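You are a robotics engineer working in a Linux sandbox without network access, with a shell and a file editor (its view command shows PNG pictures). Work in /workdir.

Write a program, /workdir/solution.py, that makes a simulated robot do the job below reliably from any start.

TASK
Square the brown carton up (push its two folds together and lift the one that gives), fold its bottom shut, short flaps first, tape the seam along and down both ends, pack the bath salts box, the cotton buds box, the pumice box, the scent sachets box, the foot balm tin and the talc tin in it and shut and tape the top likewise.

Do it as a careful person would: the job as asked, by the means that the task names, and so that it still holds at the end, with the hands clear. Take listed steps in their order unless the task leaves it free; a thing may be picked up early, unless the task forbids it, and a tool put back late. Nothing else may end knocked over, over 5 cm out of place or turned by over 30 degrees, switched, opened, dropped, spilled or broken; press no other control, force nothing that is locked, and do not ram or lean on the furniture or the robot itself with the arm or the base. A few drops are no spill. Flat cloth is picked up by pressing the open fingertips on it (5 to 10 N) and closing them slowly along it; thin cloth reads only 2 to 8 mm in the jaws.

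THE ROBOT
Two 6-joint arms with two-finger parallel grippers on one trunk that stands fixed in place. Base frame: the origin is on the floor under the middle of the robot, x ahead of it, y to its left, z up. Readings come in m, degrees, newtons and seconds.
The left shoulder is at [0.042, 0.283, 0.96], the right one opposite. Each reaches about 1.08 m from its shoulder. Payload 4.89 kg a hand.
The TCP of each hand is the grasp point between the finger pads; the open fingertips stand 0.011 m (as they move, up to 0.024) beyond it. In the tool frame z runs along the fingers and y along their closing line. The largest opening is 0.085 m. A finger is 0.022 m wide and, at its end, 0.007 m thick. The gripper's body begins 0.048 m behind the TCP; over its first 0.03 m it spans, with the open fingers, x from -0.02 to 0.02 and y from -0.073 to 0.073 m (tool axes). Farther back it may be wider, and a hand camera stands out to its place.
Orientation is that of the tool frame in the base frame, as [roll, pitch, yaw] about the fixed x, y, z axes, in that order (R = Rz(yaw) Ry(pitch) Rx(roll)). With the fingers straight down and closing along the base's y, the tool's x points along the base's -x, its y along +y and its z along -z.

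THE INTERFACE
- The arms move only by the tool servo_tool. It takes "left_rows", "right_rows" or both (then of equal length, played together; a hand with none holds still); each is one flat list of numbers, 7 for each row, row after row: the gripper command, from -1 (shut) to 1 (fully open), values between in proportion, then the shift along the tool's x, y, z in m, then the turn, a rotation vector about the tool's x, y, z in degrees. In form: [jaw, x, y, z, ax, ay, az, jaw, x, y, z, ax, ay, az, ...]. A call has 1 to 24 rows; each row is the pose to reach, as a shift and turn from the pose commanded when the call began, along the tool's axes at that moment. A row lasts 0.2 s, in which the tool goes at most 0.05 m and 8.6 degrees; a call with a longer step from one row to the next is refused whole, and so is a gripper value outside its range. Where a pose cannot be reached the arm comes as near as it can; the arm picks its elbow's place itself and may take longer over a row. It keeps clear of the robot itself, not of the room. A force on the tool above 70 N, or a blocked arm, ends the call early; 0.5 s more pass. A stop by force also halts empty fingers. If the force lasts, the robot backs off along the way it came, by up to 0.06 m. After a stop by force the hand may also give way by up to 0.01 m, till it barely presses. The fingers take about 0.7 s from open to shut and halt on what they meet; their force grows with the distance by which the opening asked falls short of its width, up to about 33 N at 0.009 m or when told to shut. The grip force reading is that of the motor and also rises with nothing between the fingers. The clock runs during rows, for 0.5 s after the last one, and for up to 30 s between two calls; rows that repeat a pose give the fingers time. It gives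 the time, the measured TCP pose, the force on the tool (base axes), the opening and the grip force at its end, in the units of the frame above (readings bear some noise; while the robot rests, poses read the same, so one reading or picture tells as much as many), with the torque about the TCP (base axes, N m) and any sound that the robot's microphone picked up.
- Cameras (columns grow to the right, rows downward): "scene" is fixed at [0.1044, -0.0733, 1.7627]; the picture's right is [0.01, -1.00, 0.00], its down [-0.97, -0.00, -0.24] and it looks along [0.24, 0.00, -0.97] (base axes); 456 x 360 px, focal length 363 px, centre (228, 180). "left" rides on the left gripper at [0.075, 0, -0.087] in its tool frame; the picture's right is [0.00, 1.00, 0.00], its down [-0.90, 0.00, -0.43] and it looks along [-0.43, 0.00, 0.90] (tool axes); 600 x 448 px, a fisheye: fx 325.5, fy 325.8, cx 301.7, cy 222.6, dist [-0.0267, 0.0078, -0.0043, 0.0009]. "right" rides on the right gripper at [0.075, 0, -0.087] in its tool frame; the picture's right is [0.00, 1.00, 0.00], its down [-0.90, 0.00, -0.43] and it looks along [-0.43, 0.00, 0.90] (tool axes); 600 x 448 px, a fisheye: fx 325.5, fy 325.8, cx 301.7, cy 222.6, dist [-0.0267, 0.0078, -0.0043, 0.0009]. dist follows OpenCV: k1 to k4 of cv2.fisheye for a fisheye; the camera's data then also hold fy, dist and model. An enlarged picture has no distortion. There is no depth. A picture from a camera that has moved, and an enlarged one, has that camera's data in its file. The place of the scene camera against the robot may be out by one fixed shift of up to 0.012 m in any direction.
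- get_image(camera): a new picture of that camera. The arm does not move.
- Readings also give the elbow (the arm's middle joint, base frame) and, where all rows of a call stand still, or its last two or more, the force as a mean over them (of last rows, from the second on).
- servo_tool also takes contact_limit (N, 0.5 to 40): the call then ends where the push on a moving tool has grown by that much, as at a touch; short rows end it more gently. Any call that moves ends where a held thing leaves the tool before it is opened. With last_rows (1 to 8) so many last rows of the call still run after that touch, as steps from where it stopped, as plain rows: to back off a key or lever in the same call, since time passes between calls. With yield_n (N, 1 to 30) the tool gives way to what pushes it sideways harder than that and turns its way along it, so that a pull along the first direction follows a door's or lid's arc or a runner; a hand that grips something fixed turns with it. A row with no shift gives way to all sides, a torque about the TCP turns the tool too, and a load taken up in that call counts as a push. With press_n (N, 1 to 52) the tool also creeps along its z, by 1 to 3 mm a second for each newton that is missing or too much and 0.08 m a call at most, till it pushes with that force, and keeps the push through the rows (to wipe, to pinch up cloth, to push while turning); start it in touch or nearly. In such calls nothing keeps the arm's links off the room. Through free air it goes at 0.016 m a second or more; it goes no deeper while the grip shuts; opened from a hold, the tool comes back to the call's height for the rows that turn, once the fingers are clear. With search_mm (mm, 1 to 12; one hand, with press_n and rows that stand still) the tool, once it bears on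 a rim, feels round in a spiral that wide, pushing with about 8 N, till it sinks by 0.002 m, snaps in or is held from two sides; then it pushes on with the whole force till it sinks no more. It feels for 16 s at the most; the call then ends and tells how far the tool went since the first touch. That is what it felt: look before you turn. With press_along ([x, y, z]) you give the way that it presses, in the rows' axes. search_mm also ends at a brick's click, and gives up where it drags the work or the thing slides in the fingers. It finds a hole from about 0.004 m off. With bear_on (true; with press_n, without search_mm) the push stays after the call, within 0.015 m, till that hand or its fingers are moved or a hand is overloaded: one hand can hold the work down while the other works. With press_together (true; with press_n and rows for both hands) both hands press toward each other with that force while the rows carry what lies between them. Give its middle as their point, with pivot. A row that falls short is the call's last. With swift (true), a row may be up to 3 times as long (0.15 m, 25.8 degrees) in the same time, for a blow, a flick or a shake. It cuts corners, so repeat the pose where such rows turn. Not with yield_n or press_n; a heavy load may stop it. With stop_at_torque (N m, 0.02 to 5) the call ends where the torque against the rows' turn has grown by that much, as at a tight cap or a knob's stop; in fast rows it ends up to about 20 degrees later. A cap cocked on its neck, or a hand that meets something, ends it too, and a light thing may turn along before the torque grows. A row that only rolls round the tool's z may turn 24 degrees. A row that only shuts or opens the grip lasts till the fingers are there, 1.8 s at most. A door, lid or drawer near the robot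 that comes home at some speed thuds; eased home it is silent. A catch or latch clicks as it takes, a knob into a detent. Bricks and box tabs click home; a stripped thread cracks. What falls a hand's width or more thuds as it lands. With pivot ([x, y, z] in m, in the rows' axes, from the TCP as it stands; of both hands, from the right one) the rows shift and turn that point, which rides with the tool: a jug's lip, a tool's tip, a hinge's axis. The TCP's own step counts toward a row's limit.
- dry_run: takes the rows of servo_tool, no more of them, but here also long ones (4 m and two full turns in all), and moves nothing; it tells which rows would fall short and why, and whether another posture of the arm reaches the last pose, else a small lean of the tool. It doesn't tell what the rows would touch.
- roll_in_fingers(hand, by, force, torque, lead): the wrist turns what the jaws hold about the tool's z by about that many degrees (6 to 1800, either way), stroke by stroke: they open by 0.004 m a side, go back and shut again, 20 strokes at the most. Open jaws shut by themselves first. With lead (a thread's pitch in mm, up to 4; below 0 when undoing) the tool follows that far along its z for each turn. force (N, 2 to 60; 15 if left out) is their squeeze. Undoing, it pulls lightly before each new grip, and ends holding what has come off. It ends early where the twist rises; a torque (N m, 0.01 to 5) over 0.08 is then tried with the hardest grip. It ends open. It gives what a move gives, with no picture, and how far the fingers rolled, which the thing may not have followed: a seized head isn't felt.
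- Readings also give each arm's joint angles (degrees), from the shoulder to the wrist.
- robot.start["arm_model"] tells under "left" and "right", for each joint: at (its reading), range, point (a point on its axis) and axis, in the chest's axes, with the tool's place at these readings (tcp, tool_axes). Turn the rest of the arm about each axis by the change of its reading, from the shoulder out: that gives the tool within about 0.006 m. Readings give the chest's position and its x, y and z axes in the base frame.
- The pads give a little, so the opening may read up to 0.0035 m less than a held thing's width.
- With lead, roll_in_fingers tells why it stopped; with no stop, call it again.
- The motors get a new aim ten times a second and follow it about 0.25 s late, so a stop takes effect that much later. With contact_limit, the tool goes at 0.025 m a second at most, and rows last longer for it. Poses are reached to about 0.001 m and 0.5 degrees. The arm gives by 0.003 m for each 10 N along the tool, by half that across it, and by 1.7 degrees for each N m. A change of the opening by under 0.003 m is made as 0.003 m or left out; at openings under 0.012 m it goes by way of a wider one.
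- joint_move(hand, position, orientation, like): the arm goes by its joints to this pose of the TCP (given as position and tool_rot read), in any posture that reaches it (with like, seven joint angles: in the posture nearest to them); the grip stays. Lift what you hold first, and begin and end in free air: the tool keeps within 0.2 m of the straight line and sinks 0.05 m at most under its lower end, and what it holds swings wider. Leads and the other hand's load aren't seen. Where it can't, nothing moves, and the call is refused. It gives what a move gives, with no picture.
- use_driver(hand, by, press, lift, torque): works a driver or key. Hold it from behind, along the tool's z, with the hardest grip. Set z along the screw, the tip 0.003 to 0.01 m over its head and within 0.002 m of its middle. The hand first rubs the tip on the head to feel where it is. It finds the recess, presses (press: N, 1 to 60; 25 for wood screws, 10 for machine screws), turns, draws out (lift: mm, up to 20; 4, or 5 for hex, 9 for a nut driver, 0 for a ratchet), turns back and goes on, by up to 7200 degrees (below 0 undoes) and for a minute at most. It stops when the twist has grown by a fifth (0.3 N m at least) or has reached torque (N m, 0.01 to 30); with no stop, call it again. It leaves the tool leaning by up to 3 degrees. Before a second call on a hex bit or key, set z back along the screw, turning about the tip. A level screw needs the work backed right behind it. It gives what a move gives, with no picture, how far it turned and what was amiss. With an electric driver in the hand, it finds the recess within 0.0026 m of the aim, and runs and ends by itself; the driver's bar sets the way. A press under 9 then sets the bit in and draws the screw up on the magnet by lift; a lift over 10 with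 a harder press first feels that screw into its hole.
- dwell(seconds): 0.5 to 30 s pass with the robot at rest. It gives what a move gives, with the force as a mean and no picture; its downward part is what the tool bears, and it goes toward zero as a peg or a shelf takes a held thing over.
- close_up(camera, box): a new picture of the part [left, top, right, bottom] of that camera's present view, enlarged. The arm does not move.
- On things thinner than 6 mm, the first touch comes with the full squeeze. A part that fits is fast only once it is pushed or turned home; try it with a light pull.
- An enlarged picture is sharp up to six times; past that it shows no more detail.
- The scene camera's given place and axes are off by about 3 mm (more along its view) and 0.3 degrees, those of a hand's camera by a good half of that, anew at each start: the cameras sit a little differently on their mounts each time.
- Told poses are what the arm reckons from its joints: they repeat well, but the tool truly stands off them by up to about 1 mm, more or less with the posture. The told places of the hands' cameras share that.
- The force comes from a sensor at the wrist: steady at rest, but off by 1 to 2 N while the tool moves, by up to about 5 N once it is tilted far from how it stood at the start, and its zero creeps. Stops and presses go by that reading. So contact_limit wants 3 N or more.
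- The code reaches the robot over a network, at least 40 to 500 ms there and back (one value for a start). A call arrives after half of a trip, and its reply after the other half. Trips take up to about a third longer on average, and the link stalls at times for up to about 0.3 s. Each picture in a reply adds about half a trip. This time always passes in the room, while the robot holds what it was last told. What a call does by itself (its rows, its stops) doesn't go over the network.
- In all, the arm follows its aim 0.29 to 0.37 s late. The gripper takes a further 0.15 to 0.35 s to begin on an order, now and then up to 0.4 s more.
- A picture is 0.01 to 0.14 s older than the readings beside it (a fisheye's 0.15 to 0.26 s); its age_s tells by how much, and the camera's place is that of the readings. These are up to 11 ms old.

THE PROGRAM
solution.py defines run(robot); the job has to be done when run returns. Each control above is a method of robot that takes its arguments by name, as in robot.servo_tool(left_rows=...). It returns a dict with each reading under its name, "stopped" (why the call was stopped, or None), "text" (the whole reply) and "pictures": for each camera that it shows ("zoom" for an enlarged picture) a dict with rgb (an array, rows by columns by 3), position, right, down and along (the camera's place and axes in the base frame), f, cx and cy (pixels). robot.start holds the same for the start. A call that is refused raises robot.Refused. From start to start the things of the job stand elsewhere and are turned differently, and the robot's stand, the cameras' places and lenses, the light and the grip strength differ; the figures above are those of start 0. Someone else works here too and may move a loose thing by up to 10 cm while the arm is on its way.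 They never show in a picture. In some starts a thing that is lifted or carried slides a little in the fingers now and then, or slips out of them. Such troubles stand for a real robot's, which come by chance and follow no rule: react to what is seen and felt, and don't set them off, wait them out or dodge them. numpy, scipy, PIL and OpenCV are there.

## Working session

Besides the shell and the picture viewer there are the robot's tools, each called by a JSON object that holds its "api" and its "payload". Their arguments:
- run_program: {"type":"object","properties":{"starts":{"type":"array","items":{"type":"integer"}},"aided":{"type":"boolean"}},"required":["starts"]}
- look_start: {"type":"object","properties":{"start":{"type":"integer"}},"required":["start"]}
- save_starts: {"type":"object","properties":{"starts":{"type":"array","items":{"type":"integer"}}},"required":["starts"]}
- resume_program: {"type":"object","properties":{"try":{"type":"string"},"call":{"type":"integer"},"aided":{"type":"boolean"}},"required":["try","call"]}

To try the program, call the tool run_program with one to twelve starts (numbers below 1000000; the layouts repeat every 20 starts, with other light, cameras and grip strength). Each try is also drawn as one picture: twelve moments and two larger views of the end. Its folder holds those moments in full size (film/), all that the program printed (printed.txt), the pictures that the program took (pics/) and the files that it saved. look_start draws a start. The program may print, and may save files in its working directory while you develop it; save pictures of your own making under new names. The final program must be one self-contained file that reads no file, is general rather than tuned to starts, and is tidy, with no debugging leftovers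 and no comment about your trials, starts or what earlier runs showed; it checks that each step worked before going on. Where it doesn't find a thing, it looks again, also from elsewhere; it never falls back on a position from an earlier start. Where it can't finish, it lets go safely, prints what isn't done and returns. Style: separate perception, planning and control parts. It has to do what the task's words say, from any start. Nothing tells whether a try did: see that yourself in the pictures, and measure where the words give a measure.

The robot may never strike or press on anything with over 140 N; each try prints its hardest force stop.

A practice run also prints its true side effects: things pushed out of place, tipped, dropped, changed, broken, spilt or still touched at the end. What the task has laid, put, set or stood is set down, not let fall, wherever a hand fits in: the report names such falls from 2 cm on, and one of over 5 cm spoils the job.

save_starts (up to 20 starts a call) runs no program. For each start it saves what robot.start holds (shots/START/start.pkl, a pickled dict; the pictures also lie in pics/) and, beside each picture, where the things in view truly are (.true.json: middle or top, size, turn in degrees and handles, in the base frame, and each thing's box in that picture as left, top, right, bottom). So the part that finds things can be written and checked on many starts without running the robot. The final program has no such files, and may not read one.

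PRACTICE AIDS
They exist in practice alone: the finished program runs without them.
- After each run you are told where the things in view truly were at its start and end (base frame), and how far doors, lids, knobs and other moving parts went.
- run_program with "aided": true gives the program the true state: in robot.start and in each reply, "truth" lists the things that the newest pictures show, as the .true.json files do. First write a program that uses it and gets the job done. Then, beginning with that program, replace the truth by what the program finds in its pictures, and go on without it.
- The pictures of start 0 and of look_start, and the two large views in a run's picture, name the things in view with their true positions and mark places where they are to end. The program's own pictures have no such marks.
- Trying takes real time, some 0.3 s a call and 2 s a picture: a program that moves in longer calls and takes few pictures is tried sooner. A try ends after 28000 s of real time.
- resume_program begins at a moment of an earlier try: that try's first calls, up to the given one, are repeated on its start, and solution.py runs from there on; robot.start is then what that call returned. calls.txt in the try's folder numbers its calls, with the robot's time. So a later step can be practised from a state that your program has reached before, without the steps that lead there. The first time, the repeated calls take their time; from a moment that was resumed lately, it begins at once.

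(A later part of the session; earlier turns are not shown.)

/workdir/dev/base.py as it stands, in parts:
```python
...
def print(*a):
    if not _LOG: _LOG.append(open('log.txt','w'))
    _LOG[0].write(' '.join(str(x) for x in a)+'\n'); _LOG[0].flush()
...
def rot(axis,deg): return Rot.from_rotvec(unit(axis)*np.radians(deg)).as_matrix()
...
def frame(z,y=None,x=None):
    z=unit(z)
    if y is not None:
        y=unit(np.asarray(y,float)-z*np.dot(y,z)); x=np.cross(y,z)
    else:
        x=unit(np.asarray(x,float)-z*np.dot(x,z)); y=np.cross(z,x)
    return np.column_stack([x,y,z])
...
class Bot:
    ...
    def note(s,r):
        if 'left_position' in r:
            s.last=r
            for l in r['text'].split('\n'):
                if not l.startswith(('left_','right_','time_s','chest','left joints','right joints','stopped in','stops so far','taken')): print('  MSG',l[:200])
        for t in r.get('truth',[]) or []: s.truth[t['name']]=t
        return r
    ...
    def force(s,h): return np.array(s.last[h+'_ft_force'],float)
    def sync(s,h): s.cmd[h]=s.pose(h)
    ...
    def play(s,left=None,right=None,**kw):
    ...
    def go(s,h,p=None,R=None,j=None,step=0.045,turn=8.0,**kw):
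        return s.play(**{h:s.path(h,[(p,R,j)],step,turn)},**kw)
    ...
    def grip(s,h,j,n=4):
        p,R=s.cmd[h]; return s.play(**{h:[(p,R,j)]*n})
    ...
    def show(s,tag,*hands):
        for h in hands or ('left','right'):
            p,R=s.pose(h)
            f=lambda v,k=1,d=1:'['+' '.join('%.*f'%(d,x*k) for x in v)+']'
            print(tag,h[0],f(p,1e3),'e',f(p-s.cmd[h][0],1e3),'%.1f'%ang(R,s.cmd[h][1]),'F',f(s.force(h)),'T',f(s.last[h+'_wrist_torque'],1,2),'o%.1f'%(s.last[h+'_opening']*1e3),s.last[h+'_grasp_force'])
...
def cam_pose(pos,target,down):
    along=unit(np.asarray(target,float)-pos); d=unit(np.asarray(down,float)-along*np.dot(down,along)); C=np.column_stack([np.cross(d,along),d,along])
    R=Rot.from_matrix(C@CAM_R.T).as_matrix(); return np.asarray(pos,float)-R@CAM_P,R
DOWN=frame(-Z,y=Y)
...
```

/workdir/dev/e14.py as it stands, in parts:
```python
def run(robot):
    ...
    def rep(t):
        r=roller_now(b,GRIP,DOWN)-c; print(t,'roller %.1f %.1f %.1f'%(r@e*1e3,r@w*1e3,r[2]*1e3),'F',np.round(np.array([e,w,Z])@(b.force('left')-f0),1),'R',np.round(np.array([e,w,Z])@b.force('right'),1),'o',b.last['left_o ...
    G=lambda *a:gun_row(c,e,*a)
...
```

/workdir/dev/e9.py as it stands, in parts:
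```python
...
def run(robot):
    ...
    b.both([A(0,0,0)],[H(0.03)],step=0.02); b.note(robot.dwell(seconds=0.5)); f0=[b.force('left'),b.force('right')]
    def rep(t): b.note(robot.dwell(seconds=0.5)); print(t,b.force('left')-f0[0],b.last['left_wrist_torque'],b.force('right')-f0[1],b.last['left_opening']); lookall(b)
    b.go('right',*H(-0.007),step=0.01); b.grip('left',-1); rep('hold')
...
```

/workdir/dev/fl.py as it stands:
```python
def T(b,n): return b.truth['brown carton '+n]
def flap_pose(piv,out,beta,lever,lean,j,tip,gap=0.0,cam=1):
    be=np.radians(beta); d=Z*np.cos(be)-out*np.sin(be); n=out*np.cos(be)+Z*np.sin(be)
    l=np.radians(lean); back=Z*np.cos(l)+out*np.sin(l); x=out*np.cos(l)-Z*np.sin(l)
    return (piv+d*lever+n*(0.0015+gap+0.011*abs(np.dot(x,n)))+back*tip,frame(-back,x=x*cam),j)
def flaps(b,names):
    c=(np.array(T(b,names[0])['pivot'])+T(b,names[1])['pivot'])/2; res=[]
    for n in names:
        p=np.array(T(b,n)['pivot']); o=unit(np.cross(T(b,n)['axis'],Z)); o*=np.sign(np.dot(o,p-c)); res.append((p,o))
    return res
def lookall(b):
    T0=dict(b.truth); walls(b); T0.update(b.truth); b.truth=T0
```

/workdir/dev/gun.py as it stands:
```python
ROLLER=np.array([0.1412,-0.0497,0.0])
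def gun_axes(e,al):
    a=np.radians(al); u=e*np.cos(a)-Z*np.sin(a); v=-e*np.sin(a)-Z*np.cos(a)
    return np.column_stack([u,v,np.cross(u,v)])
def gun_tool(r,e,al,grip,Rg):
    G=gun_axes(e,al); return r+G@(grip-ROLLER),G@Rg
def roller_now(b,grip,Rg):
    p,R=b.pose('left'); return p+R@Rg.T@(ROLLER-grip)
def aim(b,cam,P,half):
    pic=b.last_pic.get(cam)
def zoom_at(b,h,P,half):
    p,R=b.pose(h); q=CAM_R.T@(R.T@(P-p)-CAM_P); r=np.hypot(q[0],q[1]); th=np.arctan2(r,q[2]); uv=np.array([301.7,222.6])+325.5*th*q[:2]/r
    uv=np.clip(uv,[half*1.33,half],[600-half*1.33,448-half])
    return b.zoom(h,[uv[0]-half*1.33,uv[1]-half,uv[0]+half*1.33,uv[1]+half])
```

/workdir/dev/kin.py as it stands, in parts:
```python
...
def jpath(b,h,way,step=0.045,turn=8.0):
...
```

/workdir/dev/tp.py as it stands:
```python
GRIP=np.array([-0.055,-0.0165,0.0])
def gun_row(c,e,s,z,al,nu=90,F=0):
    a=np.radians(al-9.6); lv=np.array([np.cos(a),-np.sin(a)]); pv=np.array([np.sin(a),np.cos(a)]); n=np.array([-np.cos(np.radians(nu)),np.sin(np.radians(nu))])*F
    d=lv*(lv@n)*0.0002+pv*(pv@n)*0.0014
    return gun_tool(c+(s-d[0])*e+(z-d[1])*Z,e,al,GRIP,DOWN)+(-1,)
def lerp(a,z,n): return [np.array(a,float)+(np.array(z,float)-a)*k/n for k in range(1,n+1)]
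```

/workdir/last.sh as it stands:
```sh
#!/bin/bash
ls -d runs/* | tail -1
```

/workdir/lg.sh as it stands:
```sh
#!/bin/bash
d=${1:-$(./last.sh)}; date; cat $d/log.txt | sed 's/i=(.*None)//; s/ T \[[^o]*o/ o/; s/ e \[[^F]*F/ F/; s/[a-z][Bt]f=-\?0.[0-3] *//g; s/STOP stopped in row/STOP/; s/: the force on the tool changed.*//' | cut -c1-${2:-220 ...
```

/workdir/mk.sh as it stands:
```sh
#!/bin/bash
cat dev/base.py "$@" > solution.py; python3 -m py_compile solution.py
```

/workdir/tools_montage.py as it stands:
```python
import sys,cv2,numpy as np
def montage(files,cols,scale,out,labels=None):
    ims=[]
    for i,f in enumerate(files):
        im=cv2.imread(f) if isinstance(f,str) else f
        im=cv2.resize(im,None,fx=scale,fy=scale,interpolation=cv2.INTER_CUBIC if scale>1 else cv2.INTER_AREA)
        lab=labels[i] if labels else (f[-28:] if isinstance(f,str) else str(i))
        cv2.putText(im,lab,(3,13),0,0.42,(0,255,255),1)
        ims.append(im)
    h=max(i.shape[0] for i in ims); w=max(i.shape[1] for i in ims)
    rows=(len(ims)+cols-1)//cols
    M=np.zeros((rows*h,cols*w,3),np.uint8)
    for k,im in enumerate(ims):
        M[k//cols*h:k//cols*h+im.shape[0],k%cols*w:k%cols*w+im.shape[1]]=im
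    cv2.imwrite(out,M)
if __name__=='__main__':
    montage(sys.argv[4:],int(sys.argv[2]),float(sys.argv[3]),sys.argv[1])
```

{"api": "resume_program", "payload": {"try": "021_start5", "call": 128, "aided": true}}

```text
start 5: the program ran to its end; ended at 214 s after 17 calls; force stops 0; side effects: gift carton front bottom is still touched; tape gun is still touched; picture: runs/028_start5/film.png
truly, at the start (base frame, m): brown carton middle [0.444, 0.254, 0.75], turned -90.0 degrees; bath salts box middle [0.525, -0.189, 0.766], turned -170.0 degrees; brown carton inside top [0.4, 0.255, 0.826], turned -90.0 degrees; cotton buds box middle [0.557, -0.069, 0.764], turned -90.0 degrees; pumice box middle [0.43, -0.219, 0.762], turned 6.0 degrees; scent sachets box middle [0.437, -0.064, 0.763], turned 82.0 degrees; foot balm tin middle [0.399, -0.153, 0.763], turned 80.0 degrees; talc tin middle [0.367, -0.079, 0.767], turned -113.0 degrees; red tape gun middle [0.458, 0.516, 0.777], turned -2.0 degrees; brown carton left top flap middle [0.53, 0.289, 0.756], turned to 0.0 degrees (shut 90.0, open 0.0); brown carton front top flap middle [0.533, 0.254, 0.75], turned to 0.0 degrees (shut 90.0, open 0.0); brown carton right top flap middle [0.528, 0.069, 0.752], turned to -0.0 degrees (shut 90.0, open 0.0); carton leaflet middle [0.771, 0.047, 0.873], turned -97.0 degrees; brown carton left wall middle [0.445, 0.29, 0.756], turned to 2.0 degrees (shut 90.0, open 0.0); brown carton right wall middle [0.443, 0.069, 0.752], turned to 2.0 degrees (shut 90.0, open 0.0); brown carton back top flap middle [0.532, 0.104, 0.759], turned to 0.0 degrees (shut 90.0, open 0.0)
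truly, at the end (base frame, m): brown carton middle [0.32, 0.238, 0.874], turned -84.0 degrees; bath salts box middle [0.525, -0.189, 0.766], turned -170.0 degrees; cotton buds box middle [0.557, -0.07, 0.764], turned -90.0 degrees; pumice box middle [0.43, -0.22, 0.762], turned 6.0 degrees; scent sachets box middle [0.437, -0.064, 0.763], turned 82.0 degrees; foot balm tin middle [0.399, -0.153, 0.763], turned 80.0 degrees; talc tin middle [0.367, -0.079, 0.767], turned -113.0 degrees; brown carton front bottom flap middle [0.358, 0.242, 0.925], turned to 90.3 degrees (shut 90.0, open 0.0); red tape gun middle [0.397, 0.222, 1.048], turned -85.0 degrees; brown carton right bottom flap middle [0.405, 0.17, 0.921], turned to 90.0 degrees (shut 90.0, open 0.0); brown carton right wall middle [0.407, 0.132, 0.874], turned to 88.0 degrees (shut 90.0, open 0.0); brown carton back bottom flap middle [0.435, 0.245, 0.925], turned to 90.3 degrees (shut 90.0, open 0.0); brown carton left bottom flap middle [0.388, 0.317, 0.921], turned to 90.0 degrees (shut 90.0, open 0.0); brown carton front top flap middle [0.32, 0.238, 0.786], turned to 0.3 degrees (shut 90.0, open 0.0); brown carton back wall middle [0.473, 0.248, 0.874], turned to 92.0 degrees (shut 90.0, open 0.0); brown carton right top flap middle [0.407, 0.132, 0.79], turned to -0.0 degrees (shut 90.0, open 0.0)
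truly, parts that move: brown carton left top flap turns from 90 (shut) to 0 (open) degrees: 0 at the start, 0 to 0 on the way, 0 at the end; brown carton front top flap turns from 90 (shut) to 0 (open) degrees: 0 at the start, 0 to 1.7 on the way, 0.3 at the end; brown carton right top flap turns from 90 (shut) to 0 (open) degrees: -0 at the start, -0 to -0 on the way, -0 at the end; brown carton left wall turns from 90 (shut) to 0 (open) degrees: 2 at the start, 2 to 2 on the way, 2 at the end; brown carton right wall turns from 90 (shut) to 0 (open) degrees: 2 at the start, 2 to 88.2 on the way, 88 at the end; brown carton back top flap turns from 90 (shut) to 0 (open) degrees: 0 at the start, 0 to 0 on the way, 0 at the end; brown carton back bottom flap turns from 90 (shut) to 0 (open) degrees: 66 at the start, 66 to 90.3 on the way, 90.3 at the end; brown carton front bottom flap turns from 90 (shut) to 0 (open) degrees: 70.2 at the start, 70.2 to 90.3 on the way, 90.3 at the end
```

```bash
cd /workdir && ./lg.sh; tail -5 $(./last.sh)/calls.txt | cut -c1-150
```

```text
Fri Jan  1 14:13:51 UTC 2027
bear r [398.0 268.9 946.4] F [-0.7 0.5 17.0] o42.8 4.4
f0 [-4.7997 -0.7021 -7.5   ]
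near roller -126.5 -2.2 -59.3 F [-1.7  0.5  0.4] R [ 0.3 -0.2 23.2] o 0.0221 t 183.9
touch None roller -124.7 -2.0 -61.4 F [-4.5  0.5  1. ] R [ 0.8 -0.1 23.4] o 0.0221 t 186.8
  MSG heard: rip
wall None roller -123.8 -1.1 -31.8 F [-3.9  0.7 -1.1] R [ 1.1 -0.1 23.1] o 0.0221 t 188.8
  MSG heard: rip
wall None roller -122.9 -0.7 -2.1 F [-4.8  0.4 -0.7] R [ 1.5 -0.4 23.2] o 0.0221 t 190.8
  MSG heard: rip
corner None roller -115.9 -1.5 10.9 F [-4.1 -0.1  1.7] R [ 1.7 -0.3 23.2] o 0.0221 t 192.6
corner None roller -101.4 -1.2 17.5 F [ 0.   0.3 -0.7] R [ 1.2 -0.1 23. ] o 0.0221 t 194.4
  MSG heard: rip
top None roller -59.0 -1.2 15.1 F [-0.3  0.3  3.5] R [ 1.1 -0.1 22.8] o 0.0216 t 197.0
STOP 3 (right hand): the held thing left the tool; the comma
STOP 1 (right hand)
bear r [325.2 178.8 945.8] F [-0.3 1.7 24.2] o21.2 0.0
held roller -58.9 -1.2 15.6 F [0.4 0.8 0.1] R [-1.7 -0.1 24.2] o 0.0216 t 208.7
  MSG heard: rip
top None roller 32.7 -0.7 15.0 F [-0.1 -0.3  4.2] R [-2.2  0.3 24.1] o 0.0216 t 211.3
  MSG heard: rip, rip
top None roller 119.5 -0.4 10.0 F [0.4 0.2 0.4] R [-2.3  0.  24.3] o 0.0221 t 214.0
141 204.7 s servo_tool
142 208.7 s servo_tool
143 211.3 s servo_tool
144 214.0 s servo_tool
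145 214.1 s get_image
```

```bash
cd /workdir && cat > dev/e15.py <<'EOF'
def run(robot):
    b=Bot(robot)
    c=np.array([0.3945,0.244,0.925]); e=rot(Z,-84)@X; w=np.cross(Z,e); E=np.array([e,w,Z])
    def bear(F,n=10):
        p,R=b.cmd['right']; r=b.play(right=[(p,R,b.jaw['right'])]*n,press_n=F,press_along=list(map(float,R.T@-Z)),bear_on=True); b.sync('right'); b.show('bear','right')
    bear(24)
    G=lambda *a:gun_row(c,e,*a)
    def rep(t):
        b.note(robot.dwell(seconds=0.5))
        r=roller_now(b,GRIP,DOWN)-c; p,R=b.cmd['left']; rc=p+R@DOWN.T@(ROLLER-GRIP)-c
        print(t,'cmd',np.round(E@rc*1e3,1),'is',np.round(E@r*1e3,1),'F',np.round(E@(b.force('left')-f0),1),'T',np.round(E@(np.array(b.last['left_wrist_torque'])-t0),2),'R',np.round(E@b.force('right'),1),'o',b.last['left_opening'])
    b.go('left',*G(-0.14,-0.06,70)); b.note(robot.dwell(seconds=0.5)); f0=b.force('left'); t0=np.array(b.last['left_wrist_torque']); rep('free')
    for s in (-0.132,-0.127,-0.122,-0.117,-0.112,-0.108):
        b.go('left',*G(s,-0.06,70),step=0.003); rep('wall')
    for z in (-0.04,-0.02,-0.008):
        b.go('left',*G(-0.11,z,70),step=0.005); rep('wall')
    for s,z in ((-0.109,0.0),(-0.107,0.005),(-0.104,0.008),(-0.10,0.009),(-0.09,0.009),(-0.07,0.009)):
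        b.go('left',*G(s,z,70),step=0.003); rep('corner')
    for z in (0.006,0.012,0.015,0.018):
        b.go('left',*G(-0.07,z,70),step=0.003); rep('top')
EOF
./mk.sh dev/kin.py dev/fl.py dev/gun.py dev/tp.py dev/e15.py
```

```text
(no output)
```

{"api": "resume_program", "payload": {"try": "021_start5", "call": 128}}

```text
start 5: the program ran to its end; ended at 231 s after 42 calls; force stops 0; side effects: gift carton back bottom is still touched; gift carton front bottom is still touched; tape gun is still touched; picture: runs/029_start5/film.png
truly, at the start (base frame, m): brown carton middle [0.444, 0.254, 0.75], turned -90.0 degrees; bath salts box middle [0.525, -0.189, 0.766], turned -170.0 degrees; brown carton inside top [0.4, 0.255, 0.826], turned -90.0 degrees; cotton buds box middle [0.557, -0.069, 0.764], turned -90.0 degrees; pumice box middle [0.43, -0.219, 0.762], turned 6.0 degrees; scent sachets box middle [0.437, -0.064, 0.763], turned 82.0 degrees; foot balm tin middle [0.399, -0.153, 0.763], turned 80.0 degrees; talc tin middle [0.367, -0.079, 0.767], turned -113.0 degrees; red tape gun middle [0.458, 0.516, 0.777], turned -2.0 degrees; brown carton left top flap middle [0.53, 0.289, 0.756], turned to 0.0 degrees (shut 90.0, open 0.0); brown carton front top flap middle [0.533, 0.254, 0.75], turned to 0.0 degrees (shut 90.0, open 0.0); brown carton right top flap middle [0.528, 0.069, 0.752], turned to -0.0 degrees (shut 90.0, open 0.0); carton leaflet middle [0.771, 0.047, 0.873], turned -97.0 degrees; brown carton left wall middle [0.445, 0.29, 0.756], turned to 2.0 degrees (shut 90.0, open 0.0); brown carton right wall middle [0.443, 0.069, 0.752], turned to 2.0 degrees (shut 90.0, open 0.0); brown carton back top flap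 middle [0.532, 0.104, 0.759], turned to 0.0 degrees (shut 90.0, open 0.0)
truly, at the end (base frame, m): brown carton middle [0.32, 0.237, 0.874], turned -84.0 degrees; bath salts box middle [0.525, -0.189, 0.766], turned -170.0 degrees; brown carton inside top [0.396, 0.245, 0.919], turned -84.0 degrees; cotton buds box middle [0.557, -0.07, 0.764], turned -90.0 degrees; pumice box middle [0.431, -0.22, 0.762], turned 6.0 degrees; scent sachets box middle [0.437, -0.064, 0.763], turned 82.0 degrees; talc tin middle [0.367, -0.079, 0.767], turned -113.0 degrees; brown carton back bottom flap middle [0.435, 0.243, 0.925], turned to 90.3 degrees (shut 90.0, open 0.0); brown carton front bottom flap middle [0.358, 0.241, 0.925], turned to 90.3 degrees (shut 90.0, open 0.0); brown carton left bottom flap middle [0.388, 0.315, 0.921], turned to 90.0 degrees (shut 90.0, open 0.0); red tape gun middle [0.376, 0.427, 1.056], turned -93.0 degrees; brown carton right bottom flap middle [0.405, 0.169, 0.921], turned to 90.0 degrees (shut 90.0, open 0.0); brown carton back wall middle [0.473, 0.247, 0.874], turned to 92.0 degrees (shut 90.0, open 0.0); brown carton left wall middle [0.385, 0.353, 0.874], turned to 88.0 degrees (shut 90.0, open 0.0); brown carton right wall middle [0.408, 0.131, 0.874], turned to 88.0 degrees (shut 90.0, open 0.0); brown carton left top flap middle [0.385, 0.353, 0.79], turned to 0.0 degrees (shut 90.0, open 0.0)
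truly, parts that move: brown carton left top flap turns from 90 (shut) to 0 (open) degrees: 0 at the start, 0 to 0 on the way, 0 at the end; brown carton front top flap turns from 90 (shut) to 0 (open) degrees: 0 at the start, 0 to 1.7 on the way, 0.4 at the end; brown carton right top flap turns from 90 (shut) to 0 (open) degrees: -0 at the start, -0 to -0 on the way, -0 at the end; brown carton left wall turns from 90 (shut) to 0 (open) degrees: 2 at the start, 2 to 88 on the way, 88 at the end; brown carton right wall turns from 90 (shut) to 0 (open) degrees: 2 at the start, 2 to 88.2 on the way, 88 at the end; brown carton back top flap turns from 90 (shut) to 0 (open) degrees: 0 at the start, 0 to 0 on the way, 0 at the end; brown carton back bottom flap turns from 90 (shut) to 0 (open) degrees: 66 at the start, 66 to 90.3 on the way, 90.3 at the end; brown carton front bottom flap turns from 90 (shut) to 0 (open) degrees: 70.2 at the start, 70.2 to 90.3 on the way, 90.3 at the end
```

```bash
cd /workdir && ./lg.sh
```

```text
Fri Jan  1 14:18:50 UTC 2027
bear r [398.0 268.9 946.4] F [-0.7 0.5 17.0] o42.8 4.4
free cmd [-140.    0.  -60.] is [-138.    -2.5  -58.4] F [-0.4  0.1  0.4] o 0.0221
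wall cmd [-132.    0.  -60.] is [-130.1   -1.6  -58.6] F [0.3 0.2 0.3] o 0.0221
wall cmd [-127.   -0.  -60.] is [-126.7   -1.8  -59. ] F [-1.7 -0.2  0.2] o 0.0221
wall cmd [-122.   -0.  -60.] is [-124.9   -1.6  -60.6] F [-4.   0.3  0.5] o 0.0221
wall cmd [-117.    0.  -60.] is [-122.5   -1.6  -61.6] F [-6.6  0.5  0.9] o 0.0223
wall cmd [-112.   -0.  -60.] is [-118.9   -1.4  -62.1] F [-7.   0.5  0.9] o 0.0228
wall cmd [-108.    0.  -60.] is [-114.6   -1.9  -61.9] F [-7.3  0.4  0.7] o 0.0232
  MSG heard: rip
wall cmd [-110.   -0.  -40.] is [-114.6   -1.8  -41.3] F [-4.5  0.4 -1.1] o 0.0232
  MSG heard: rip
wall cmd [-110.   -0.  -20.] is [-114.3   -1.2  -21.4] F [-4.1  0.4 -0.6] o 0.0232
  MSG heard: rip
wall cmd [-110.   -0.   -8.] is [-114.6   -0.8   -9.6] F [-4.2  0.7 -0.8] o 0.0232
corner cmd [-109.    0.    0.] is [-114.1   -0.8   -1.4] F [-4.9  0.7 -1. ] o 0.0232
corner cmd [-107.   -0.    5.] is [-113.5   -0.4    2.1] F [-6.   0.4 -0.9] o 0.0232
corner cmd [-104.   -0.    8.] is [-111.4   -0.8    5.6] F [-6.3  0.9 -0.4] o 0.0237
corner cmd [-100.   -0.    9.] is [-107.2   -0.6    6.7] F [-6.7  0.2 -0.8] o 0.0239
corner cmd [-90.   0.   9.] is [-98.5  -0.6   6.8] F [-7.4  0.7 -0.3] o 0.0253
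corner cmd [-70.   0.   9.] is [-79.8  -0.9   6.3] F [-9.   0.9  1.1] o 0.0276
top cmd [-70.   0.   6.] is [-79.9  -1.2   3.7] F [-8.4  0.2  1.1] o 0.0276
top cmd [-70.   0.  12.] is [-79.7  -1.    8.7] F [-7.9  0.4 -1.3] o 0.0276
top cmd [-70.   0.  15.] is [-79.4  -0.5  12. ] F [-8.   0.7 -0.5] o 0.0276
top cmd [-70.   0.  18.] is [-79.4  -0.9  14.3] F [-7.9  0.5 -1.2] o 0.0276
```

```bash
cd /workdir
ls runs/028_start5/film; python3 tools_montage.py tmp/m.png 2 1.0 runs/028_start5/pics/145_scene.png $(ls runs/028_start5/film/* | tail -3)
```

```text
00_177s.png
01_177s.png
02_177s.png
03_187s.png
04_187s.png
05_197s.png
06_197s.png
07_209s.png
08_209s.png
09_214s.png
10_214s.png
11_214s.png[ WARN:0@0.021] global loadsave.cpp:275 findDecoder imread_('runs/028_start5/pics/145_scene.png'): can't open/read file: check file path/integrity
Traceback (most recent call last):
  File "/workdir/tools_montage.py", line 17, in <module>
    montage(sys.argv[4:],int(sys.argv[2]),float(sys.argv[3]),sys.argv[1])
    ~~~~~~~^^^^^^^^^^^^^^^^^^^^^^^^^^^^^^^^^^^^^^^^^^^^^^^^^^^^^^^^^^^^^^
  File "/workdir/tools_montage.py", line 6, in montage
    im=cv2.resize(im,None,fx=scale,fy=scale,interpolation=cv2.INTER_CUBIC if scale>1 else cv2.INTER_AREA)
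cv2.error: OpenCV(4.12.0) /io/opencv/modules/imgproc/src/resize.cpp:4208: error: (-215:Assertion failed) !ssize.empty() in function 'resize'
```

View /workdir/runs/028_start5/film.png

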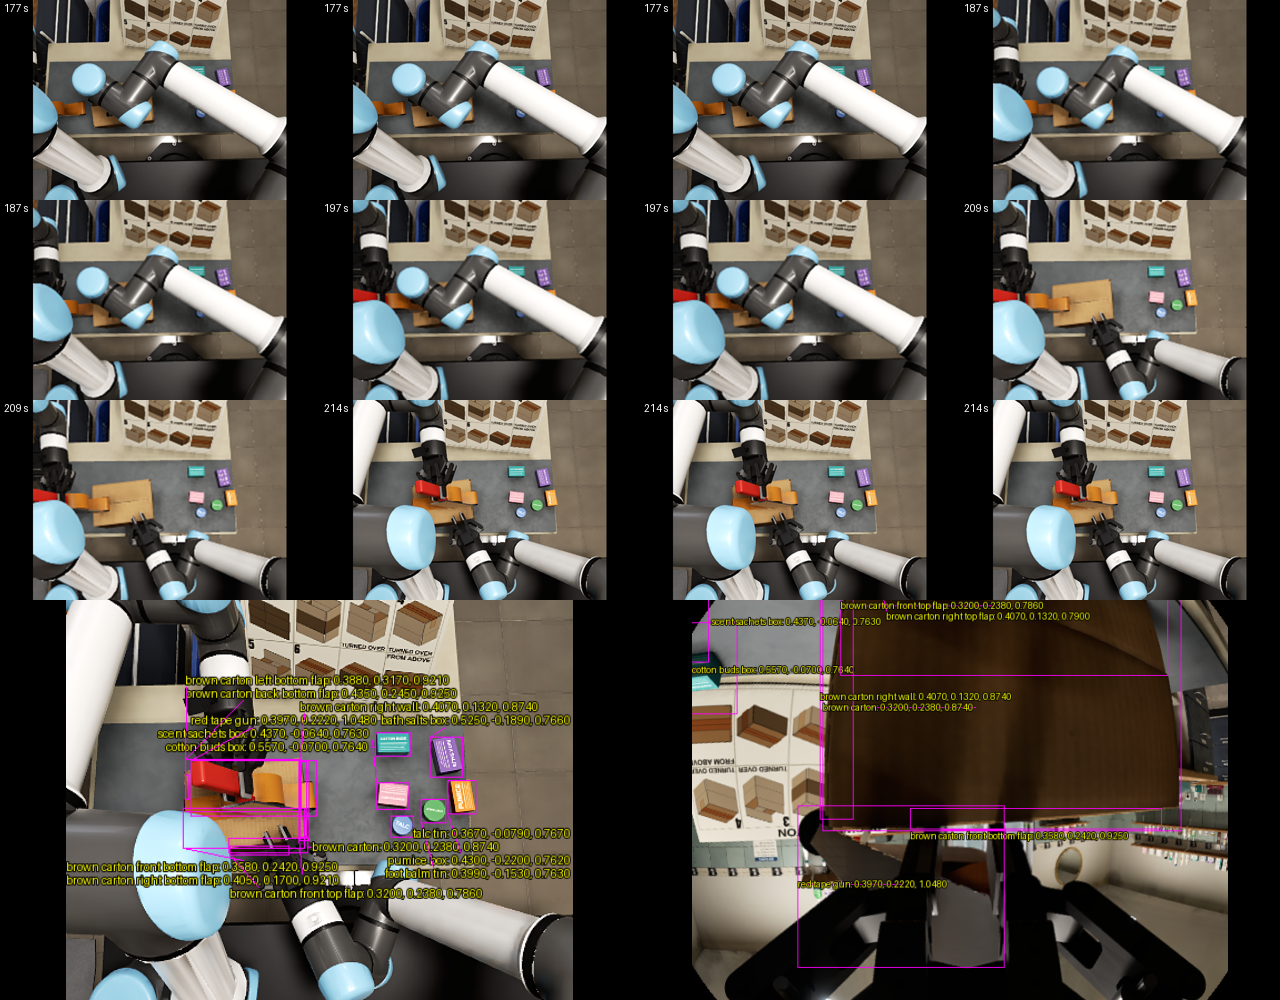

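```bash
cd /workdir && cat > dev/tp.py <<'EOF'
GRIP=np.array([-0.055,-0.0165,0.0])
def gun_row(c,e,s,z,al,nu=90,F=0):
    a=np.radians(al-9.6); lv=np.array([np.cos(a),-np.sin(a)]); pv=np.array([np.sin(a),np.cos(a)]); n=np.array([-np.cos(np.radians(nu)),np.sin(np.radians(nu))])*F
    d=lv*(lv@n)*0.0003+pv*(pv@n)*0.0024
    return gun_tool(c+(s-d[0])*e+(z-d[1])*Z,e,al,GRIP,DOWN)+(-1,)
def lerp(a,z,n): return [np.array(a,float)+(np.array(z,float)-a)*k/n for k in range(1,n+1)]
EOF
cat > dev/e16.py <<'EOF'
def run(robot):
    b=Bot(robot)
    c=np.array([0.3955,0.245,0.925]); e=rot(Z,-84)@X; w=np.cross(Z,e); E=np.array([e,w,Z])
    def bear(F,n=10):
        p,R=b.cmd['right']; r=b.play(right=[(p,R,b.jaw['right'])]*n,press_n=F,press_along=list(map(float,R.T@-Z)),bear_on=True); b.sync('right'); b.show('bear','right')
    bear(24)
    G=lambda *a:gun_row(c,e,*a)
    def rep(t):
        r=roller_now(b,GRIP,DOWN)-c; p,R=b.cmd['left']; rc=p+R@DOWN.T@(ROLLER-GRIP)-c
        print(t,'cmd',np.round(E@rc*1e3,1),'is',np.round(E@r*1e3,1),'F',np.round(E@(b.force('left')-f0),1),'M',np.round(E@(np.array(b.last['left_wrist_torque'])-t0),2)[1],'R',np.round(E@b.force('right'),1),'o',b.last['left_opening'])
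    def run_(keys,t): b.play(left=[G(*k) for k in keys]); rep(t)
    b.go('left',*G(-0.14,-0.056,45)); b.note(robot.dwell(seconds=0.5)); f0=b.force('left'); t0=np.array(b.last['left_wrist_torque']); rep('free')
    s0=-0.127; F=6; R=0.012; zt=0.015; zd=-0.056
    run_(lerp((-0.14,zd,45,0,0),(s0,zd,45,0,0),3)+lerp((s0,zd,45,0,0),(s0,zd,45,0,F),3),'press')
    run_(lerp((s0,zd,45,0,F),(s0,-0.03,45,0,F),4),'wall')
    run_(lerp((s0,-0.03,45,0,F),(s0,zt-R,45,0,F),5),'wall')
    arc=[(s0+R-R*np.cos(np.radians(a)),zt-R+R*np.sin(np.radians(a)),45+a/3,a,F) for a in np.arange(7.5,91,7.5)]
    for k in range(0,12,3): run_(arc[k:k+3],'corner')
    FT=8
    run_(lerp(arc[-1],(-0.1,zt,75,90,FT),2)+lerp((-0.1,zt,75,90,FT),(-0.06,zt,75,90,FT),4),'top')
    o=e*0.342-w*0.94; back=Z*0.4226+o*0.9063; RH=frame(-back,x=o); H=lambda z:(c+0.05*e-0.055*w+(z+0.013)*Z+back*0.0235,RH,-0.5)
    b.sync('right'); b.go('right',b.cmd['right'][0]+0.06*Z+0.03*e,step=0.03)
    b.play(right=jpath(b,'right',[cam_pose(c-0.12*w+0.1*e+0.1*Z,c-0.1*e,Z),H(0.06),H(0.02)])); b.go('right',*H(-0.01),contact_limit=6); bear(24,12); rep('held')
    s1=0.124
    run_(lerp((-0.06,zt,75,90,FT),(0.02,zt,75,90,FT),7),'top')
    run_(lerp((0.02,zt,75,90,FT),(s1-R,zt,75,90,FT),8),'top')
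    arc=[(s1-R+R*np.sin(np.radians(a)),zt-R+R*np.cos(np.radians(a)),75+a*80/90,90+a,FT+(F-FT)*a/90) for a in np.arange(7.5,91,7.5)]
    for k in range(0,12,3): run_(arc[k:k+3],'corner')
    run_(lerp(arc[-1],(s1,-0.03,155,180,F),5),'wall')
    run_(lerp((s1,-0.03,155,180,F),(s1,zd,155,180,F),4),'wall')
    run_(lerp((s1,zd,155,180,F),(s1+0.004,zd,155,180,0),3),'off')
    run_(lerp((s1+0.004,zd,155,180,0),(s1+0.008,zd-0.025,140,180,0),4),'tilt')
    run_(lerp((s1+0.008,zd-0.025,140,180,0),(s1+0.012,zd-0.025,120,180,0),4),'tilt')
    for d in (0.03,0.05,0.07,0.09):
        run_(lerp((s1+d-0.02,zd-0.025,120,180,0),(s1+d,zd-0.025,120,180,0),2),'out')
    b.go('right',b.cmd['right'][0]+0.03*Z-0.04*w,step=0.015)
    b.go('left',*G(s1+0.09,0.06,120)); b.go('left',*G(0.0,0.1,90)); b.go('left',*G(-0.25,0.1,70))
    g=np.array([0.458,0.516,0.777]); Gm=rot(Z,-2); p=g+Gm@GRIP; Rr=Gm@DOWN
    b.play(left=jpath(b,'left',[(p+0.3*Z+0.05*Y,Rr)])); b.go('left',p+0.02*Z); b.go('left',p-0.003*Z,contact_limit=4); b.show('down','left'); b.grip('left',0.2); b.go('left',p+0.15*Z)
    b.play(right=jpath(b,'right',[cam_pose(c-0.1*w+0.27*e+0.1*Z,c+0.07*e,Z)]),left=jpath(b,'left',[cam_pose(c-0.27*e+0.12*Z,c-0.07*e,Z)]))
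    zoom_at(b,'right',c+0.08*e-0.02*Z,130); zoom_at(b,'left',c-0.08*e-0.02*Z,130); lookall(b)
EOF
./mk.sh dev/kin.py dev/fl.py dev/gun.py dev/tp.py dev/e16.py
```

```text
(no output)
```

{"api": "resume_program", "payload": {"try": "021_start5", "call": 128}}

```text
start 5: the program ran to its end; ended at 253 s after 43 calls; force stops 0; side effects: gift pumice on the floor; gift balm on the floor; gift talc on the floor; gift carton is still touched; picture: runs/030_start5/film.png
truly, at the start (base frame, m): brown carton middle [0.444, 0.254, 0.75], turned -90.0 degrees; bath salts box middle [0.525, -0.189, 0.766], turned -170.0 degrees; brown carton inside top [0.4, 0.255, 0.826], turned -90.0 degrees; cotton buds box middle [0.557, -0.069, 0.764], turned -90.0 degrees; pumice box middle [0.43, -0.219, 0.762], turned 6.0 degrees; scent sachets box middle [0.437, -0.064, 0.763], turned 82.0 degrees; foot balm tin middle [0.399, -0.153, 0.763], turned 80.0 degrees; talc tin middle [0.367, -0.079, 0.767], turned -113.0 degrees; red tape gun middle [0.458, 0.516, 0.777], turned -2.0 degrees; brown carton left top flap middle [0.53, 0.289, 0.756], turned to 0.0 degrees (shut 90.0, open 0.0); brown carton front top flap middle [0.533, 0.254, 0.75], turned to 0.0 degrees (shut 90.0, open 0.0); brown carton right top flap middle [0.528, 0.069, 0.752], turned to -0.0 degrees (shut 90.0, open 0.0); carton leaflet middle [0.771, 0.047, 0.873], turned -97.0 degrees; brown carton left wall middle [0.445, 0.29, 0.756], turned to 2.0 degrees (shut 90.0, open 0.0); brown carton right wall middle [0.443, 0.069, 0.752], turned to 2.0 degrees (shut 90.0, open 0.0); brown carton back top flap middle [0.532, 0.104, 0.759], turned to 0.0 degrees (shut 90.0, open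 0.0)
truly, at the end (base frame, m): brown carton middle [0.194, -0.253, 0.733], turned -89.0 degrees; bath salts box middle [0.526, -0.19, 0.766], turned -169.0 degrees; brown carton inside top [0.225, -0.318, 0.785], turned -89.0 degrees; cotton buds box middle [0.557, -0.07, 0.764], turned -90.0 degrees; scent sachets box middle [0.449, -0.227, 0.763], turned 174.0 degrees; foot balm tin middle [0.212, -0.237, 0.015], turned 128.0 degrees; packing board middle [0.454, 0.189, 0.744], turned -90.0 degrees; red tape gun middle [0.465, 0.514, 0.777], turned -2.0 degrees; brown carton left top flap middle [0.305, -0.17, 0.808], turned to -1.2 degrees (shut 90.0, open 0.0); brown carton left wall middle [0.252, -0.222, 0.848], turned to 87.4 degrees (shut 90.0, open 0.0); brown carton left bottom flap middle [0.222, -0.274, 0.841], turned to 89.7 degrees (shut 90.0, open 0.0); brown carton front top flap middle [0.248, -0.198, 0.689], turned to -3.9 degrees (shut 90.0, open 0.0); brown carton back top flap middle [0.37, -0.278, 0.748], turned to -2.3 degrees (shut 90.0, open 0.0); carton leaflet middle [0.771, 0.047, 0.873], turned -97.0 degrees
truly, parts that move: brown carton left top flap turns from 90 (shut) to 0 (open) degrees: 0 at the start, -1.2 to 0 on the way, -1.2 at the end; brown carton front top flap turns from 90 (shut) to 0 (open) degrees: 0 at the start, -3.9 to 1.7 on the way, -3.9 at the end; brown carton right top flap turns from 90 (shut) to 0 (open) degrees: -0 at the start, -0 to -0 on the way, -0 at the end; brown carton left wall turns from 90 (shut) to 0 (open) degrees: 2 at the start, 2 to 87.4 on the way, 87.4 at the end; brown carton right wall turns from 90 (shut) to 0 (open) degrees: 2 at the start, 2 to 88.2 on the way, 87.7 at the end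; brown carton back top flap turns from 90 (shut) to 0 (open) degrees: 0 at the start, -2.3 to 0 on the way, -2.3 at the end; brown carton back bottom flap turns from 90 (shut) to 0 (open) degrees: 66 at the start, 66 to 90.3 on the way, 90.3 at the end; brown carton front bottom flap turns from 90 (shut) to 0 (open) degrees: 70.2 at the start, 70.2 to 90.3 on the way, 90.3 at the end
```

```bash
cd /workdir && ./lg.sh; python3 tools_montage.py tmp/m.png 2 1.0 $(ls $(./last.sh)/pics/*.png | tail -3)
```

```text
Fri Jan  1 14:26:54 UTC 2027
bear r [398.0 268.9 946.5] F [-0.6 0.8 16.3] o42.8 4.1
free cmd [-140.    0.  -56.] is [-138.9   -2.5  -55. ] F [0. 0. 0.] M 0.0 R [ 0.2 -0.1 23. ] o 0.0221
press cmd [-121.     0.   -50.1] is [-124.4   -2.4  -53.4] F [-7.1  0.8 -0.1] M 0.7 R [ 0.4 -0.1 23.4] o 0.0221
  MSG heard: rip
wall cmd [-121.     0.   -24.1] is [-124.2   -1.9  -27.5] F [-4.5  0.5 -1.4] M 0.65 R [ 0.8  0.4 23.1] o 0.0221
  MSG heard: rip
wall cmd [-121.     0.     8.9] is [-120.2   -1.5    9.6] F [ 0.3  0.6 -0.8] M -0.03 R [ 0.7 -0.1 23.3] o 0.0221
corner cmd [-121.4   -0.    10.1] is [-119.5   -2.3   11.9] F [-0.1  0.5 -0.8] M -0.07 R [ 0.5  0.2 22.9] o 0.0221
corner cmd [-121.3   -0.    11. ] is [-120.1   -1.    12.4] F [ 0.1  0.2 -0.6] M -0.08 R [ 0.6 -0.2 23.4] o 0.0221
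corner cmd [-120.7    0.    11.3] is [-119.1   -1.3   12.6] F [-0.   0.6 -0.6] M -0.13 R [ 0.2 -0.1 22.8] o 0.0221
corner cmd [-119.8   -0.    11. ] is [-118.7   -1.7   12.4] F [-0.6  0.6 -0.3] M -0.15 R [ 0.1 -0.2 23.2] o 0.0221
  MSG heard: rip
top cmd [-66.4  -0.    9.7] is [-77.5  -2.7   7.5] F [-8.7  0.  -0.1] M 1.41 R [ 1.5 -0.4 23.3] o 0.0281
  MSG heard: snap
STOP 3 (right hand): the held thing left the tool; the comma
STOP 1 (right hand)
bear r [325.9 179.9 944.7] F [1.1 2.1 24.1] o21.2 0.4
held cmd [-66.4  -0.    9.7] is [-65.1  -1.7  10.7] F [ 0.1  0.4 -0.3] M -0.16 R [-2.   1.3 24.1] o 0.0221
top cmd [13.6 -0.   9.7] is [14.6 -1.8 11.4] F [ 0.2  0.5 -0.4] M -0.17 R [-1.9 -0.2 24.7] o 0.0221
top cmd [105.6   0.    9.7] is [95.4 -8.2 20.8] F [-14.7  -4.6  42.3] M 1.11 R [ 1.2  3.1 23.9] o 0.0271
corner cmd [108.6  -0.   11.4] is [110.8  -2.   13.5] F [ 0.1  0.3 -0.9] M -0.32 R [-0.9  1.5 24.2] o 0.0216
corner cmd [112.    0.   11.9] is [113.6  -2.4  13.6] F [ 0.1  0.5 -0.2] M -0.41 R [-0.9  1.  24.8] o 0.0216
corner cmd [115.4  -0.   11. ] is [115.9  -1.8  13.5] F [-0.1  0.4  2. ] M -0.22 R [-0.2  0.7 24.5] o 0.0216
corner cmd [118.1   0.    8.9] is [118.   -1.8  13.1] F [0.1 0.5 5.2] M 0.28 R [ 0.6  0.9 24.6] o 0.0216
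wall cmd [118.1   0.  -24.1] is [115.   -2.7 -12.5] F [ 1.3  0.1 10.5] M 1.29 R [ 0.4  1.3 24.4] o 0.0253
wall cmd [118.1   0.  -50.1] is [114.6  -3.4 -36.2] F [ 1.1  0.8 11.3] M 1.55 R [-0.4  1.2 24.1] o 0.0288
off cmd [128.  -0. -56.] is [122.9  -2.9 -41.4] F [-1.4  0.6 10.9] M 1.73 R [ 0.8  1.6 24.1] o 0.0297
tilt cmd [132.  -0. -81.] is [122.2  -3.6 -63.5] F [ 2.  -0.2 14.7] M 2.3 R [-2.   1.3 24.2] o 0.0352
tilt cmd [136.  -0. -81.] is [123.   -5.2 -68.4] F [-0.7  0.5 16.8] M 2.1 R [-0.9 -0.2 24.5] o 0.0373
out cmd [154.   0. -81.] is [142.2  -5.  -71.8] F [-3.7  0.5 11.3] M 1.4 R [-2.   0.7 -0.5] o 0.0384
out cmd [174.  -0. -81.] is [159.9  -3.9 -72.4] F [-12.8   0.2   6.8] M 1.89 R [ 2.3  1.2 21.4] o 0.0384
out cmd [194.  -0. -81.] is [178.9  -4.3 -71.3] F [-12.4   0.1   7.7] M 1.96 R [ 6.7  0.6 20.4] o 0.0384
out cmd [214.  -0. -81.] is [194.2  -2.  -69.6] F [-16.1   1.8   8.4] M 2.6 R [ 7.7  1.7 20.8] o 0.0396
  MSG heard: thud, thud, thud
  MSG the left forearm leant on something, up to 13 N
  MSG the left forearm leant on something, up to 13 N
STOP 1 (left hand)
down l [399.1 498.7 777.0] F [-0.6 -0.2 -2.1] o22.1 38.4
    
```

View /workdir/tmp/m.png

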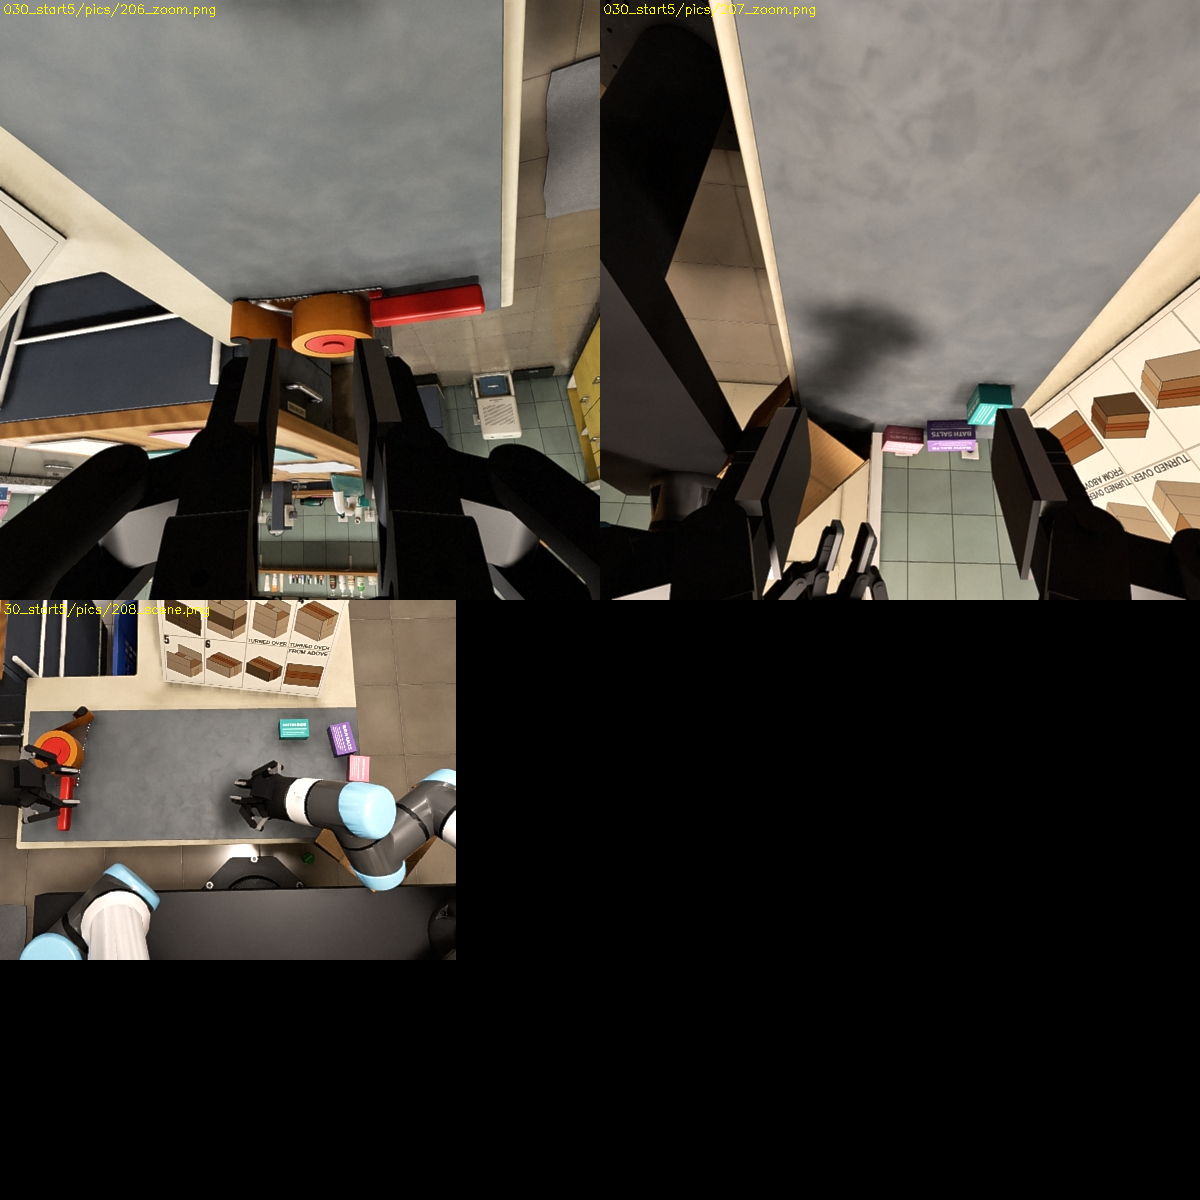

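```bash
cd /workdir
python3 - <<'EOF'
s=open('dev/e16.py').read()
a=s.index("    s0=-0.127;"); z=s.index("    b.go('right',b.cmd['right'][0]+0.03*Z-0.04*w")
s=s[:a]+'''    s0=-0.127; F=6; FT=8; zt=0.015; zd=-0.056
    def seg(keys,t,n):
        rows=[]
        for k0,k1,m in zip(keys[:-1],keys[1:],n): rows+=lerp(k0,k1,m)
        run_(rows,t)
        if b.last['left_opening']>0.0235: raise SystemExit
    seg([(-0.14,zd,45,0,0),(s0,zd,45,0,0),(s0,zd,45,0,F)],'press',(3,3))
    seg([(s0,zd,45,0,F),(s0,-0.005,45,0,F)],'wall',(7,))
    seg([(s0,-0.005,45,0,F),(s0,-0.003,48,0,0),(s0+0.002,0.008,56,0,0),(s0+0.009,0.016,65,0,0),(-0.108,0.017,75,90,0),(-0.108,zt,75,90,FT)],'over',(2,2,2,2,3))
    seg([(-0.108,zt,75,90,FT),(-0.06,zt,75,90,FT)],'top',(6,))
    o=e*0.342-w*0.94; back=Z*0.4226+o*0.9063; RH=frame(-back,x=o); H=lambda z:(c+0.05*e-0.055*w+(z+0.013)*Z+back*0.0235,RH,-0.5)
    b.sync('right'); b.go('right',b.cmd['right'][0]+0.06*Z+0.03*e,step=0.03)
    b.play(right=jpath(b,'right',[cam_pose(c-0.12*w+0.1*e+0.1*Z,c-0.1*e,Z),H(0.06),H(0.02)])); b.go('right',*H(-0.01),contact_limit=6); bear(24,12); rep('held')
    s1=0.124
    seg([(-0.06,zt,75,90,FT),(0.02,zt,75,90,FT)],'top',(7,))
    seg([(0.02,zt,75,90,FT),(0.106,zt,75,90,FT)],'top',(8,))
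    seg([(0.106,zt,75,90,FT),(0.108,0.017,78,90,0),(0.119,0.015,105,90,0),(s1+0.003,0.005,130,90,0),(s1+0.003,-0.008,155,180,0),(s1,-0.008,155,180,F)],'over',(2,4,4,4,3))
    seg([(s1,-0.008,155,180,F),(s1,-0.03,155,180,F)],'wall',(3,))
    seg([(s1,-0.03,155,180,F),(s1,zd,155,180,F)],'wall',(4,))
    run_(lerp((s1,zd,155,180,F),(s1+0.004,zd,155,180,0),3),'off')
    run_(lerp((s1+0.004,zd,155,180,0),(s1+0.008,zd-0.02,140,180,0),4),'tilt')
    run_(lerp((s1+0.008,zd-0.02,140,180,0),(s1+0.012,zd-0.02,120,180,0),4),'tilt')
    for d in (0.03,0.05,0.07,0.09):
        run_(lerp((s1+d-0.02,zd-0.02,120,180,0),(s1+d,zd-0.02,120,180,0),2),'out')
'''+s[z:]
s=s.replace("def run(robot):","def run(robot):\n    try: run2(robot)\n    except SystemExit: pass\ndef run2(robot):")
s=s.replace("b.go('right',b.cmd['right'][0]+0.03*Z-0.04*w,step=0.015)","b.go('right',b.cmd['right'][0]+0.03*Z,step=0.015); b.go('right',b.cmd['right'][0]-0.03*w)")
s=s.replace("b.play(right=jpath(b,'right',[cam_pose(c-0.1*w+0.27*e+0.1*Z,c+0.07*e,Z)]),left","b.go('right',b.cmd['right'][0]+0.15*Z)\n    b.play(right=jpath(b,'right',[cam_pose(c-0.1*w+0.27*e+0.1*Z,c+0.07*e,Z)]),left")
open('dev/e16.py','w').write(s)
EOF
./mk.sh dev/kin.py dev/fl.py dev/gun.py dev/tp.py dev/e16.py
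```

```text
(no output)
```

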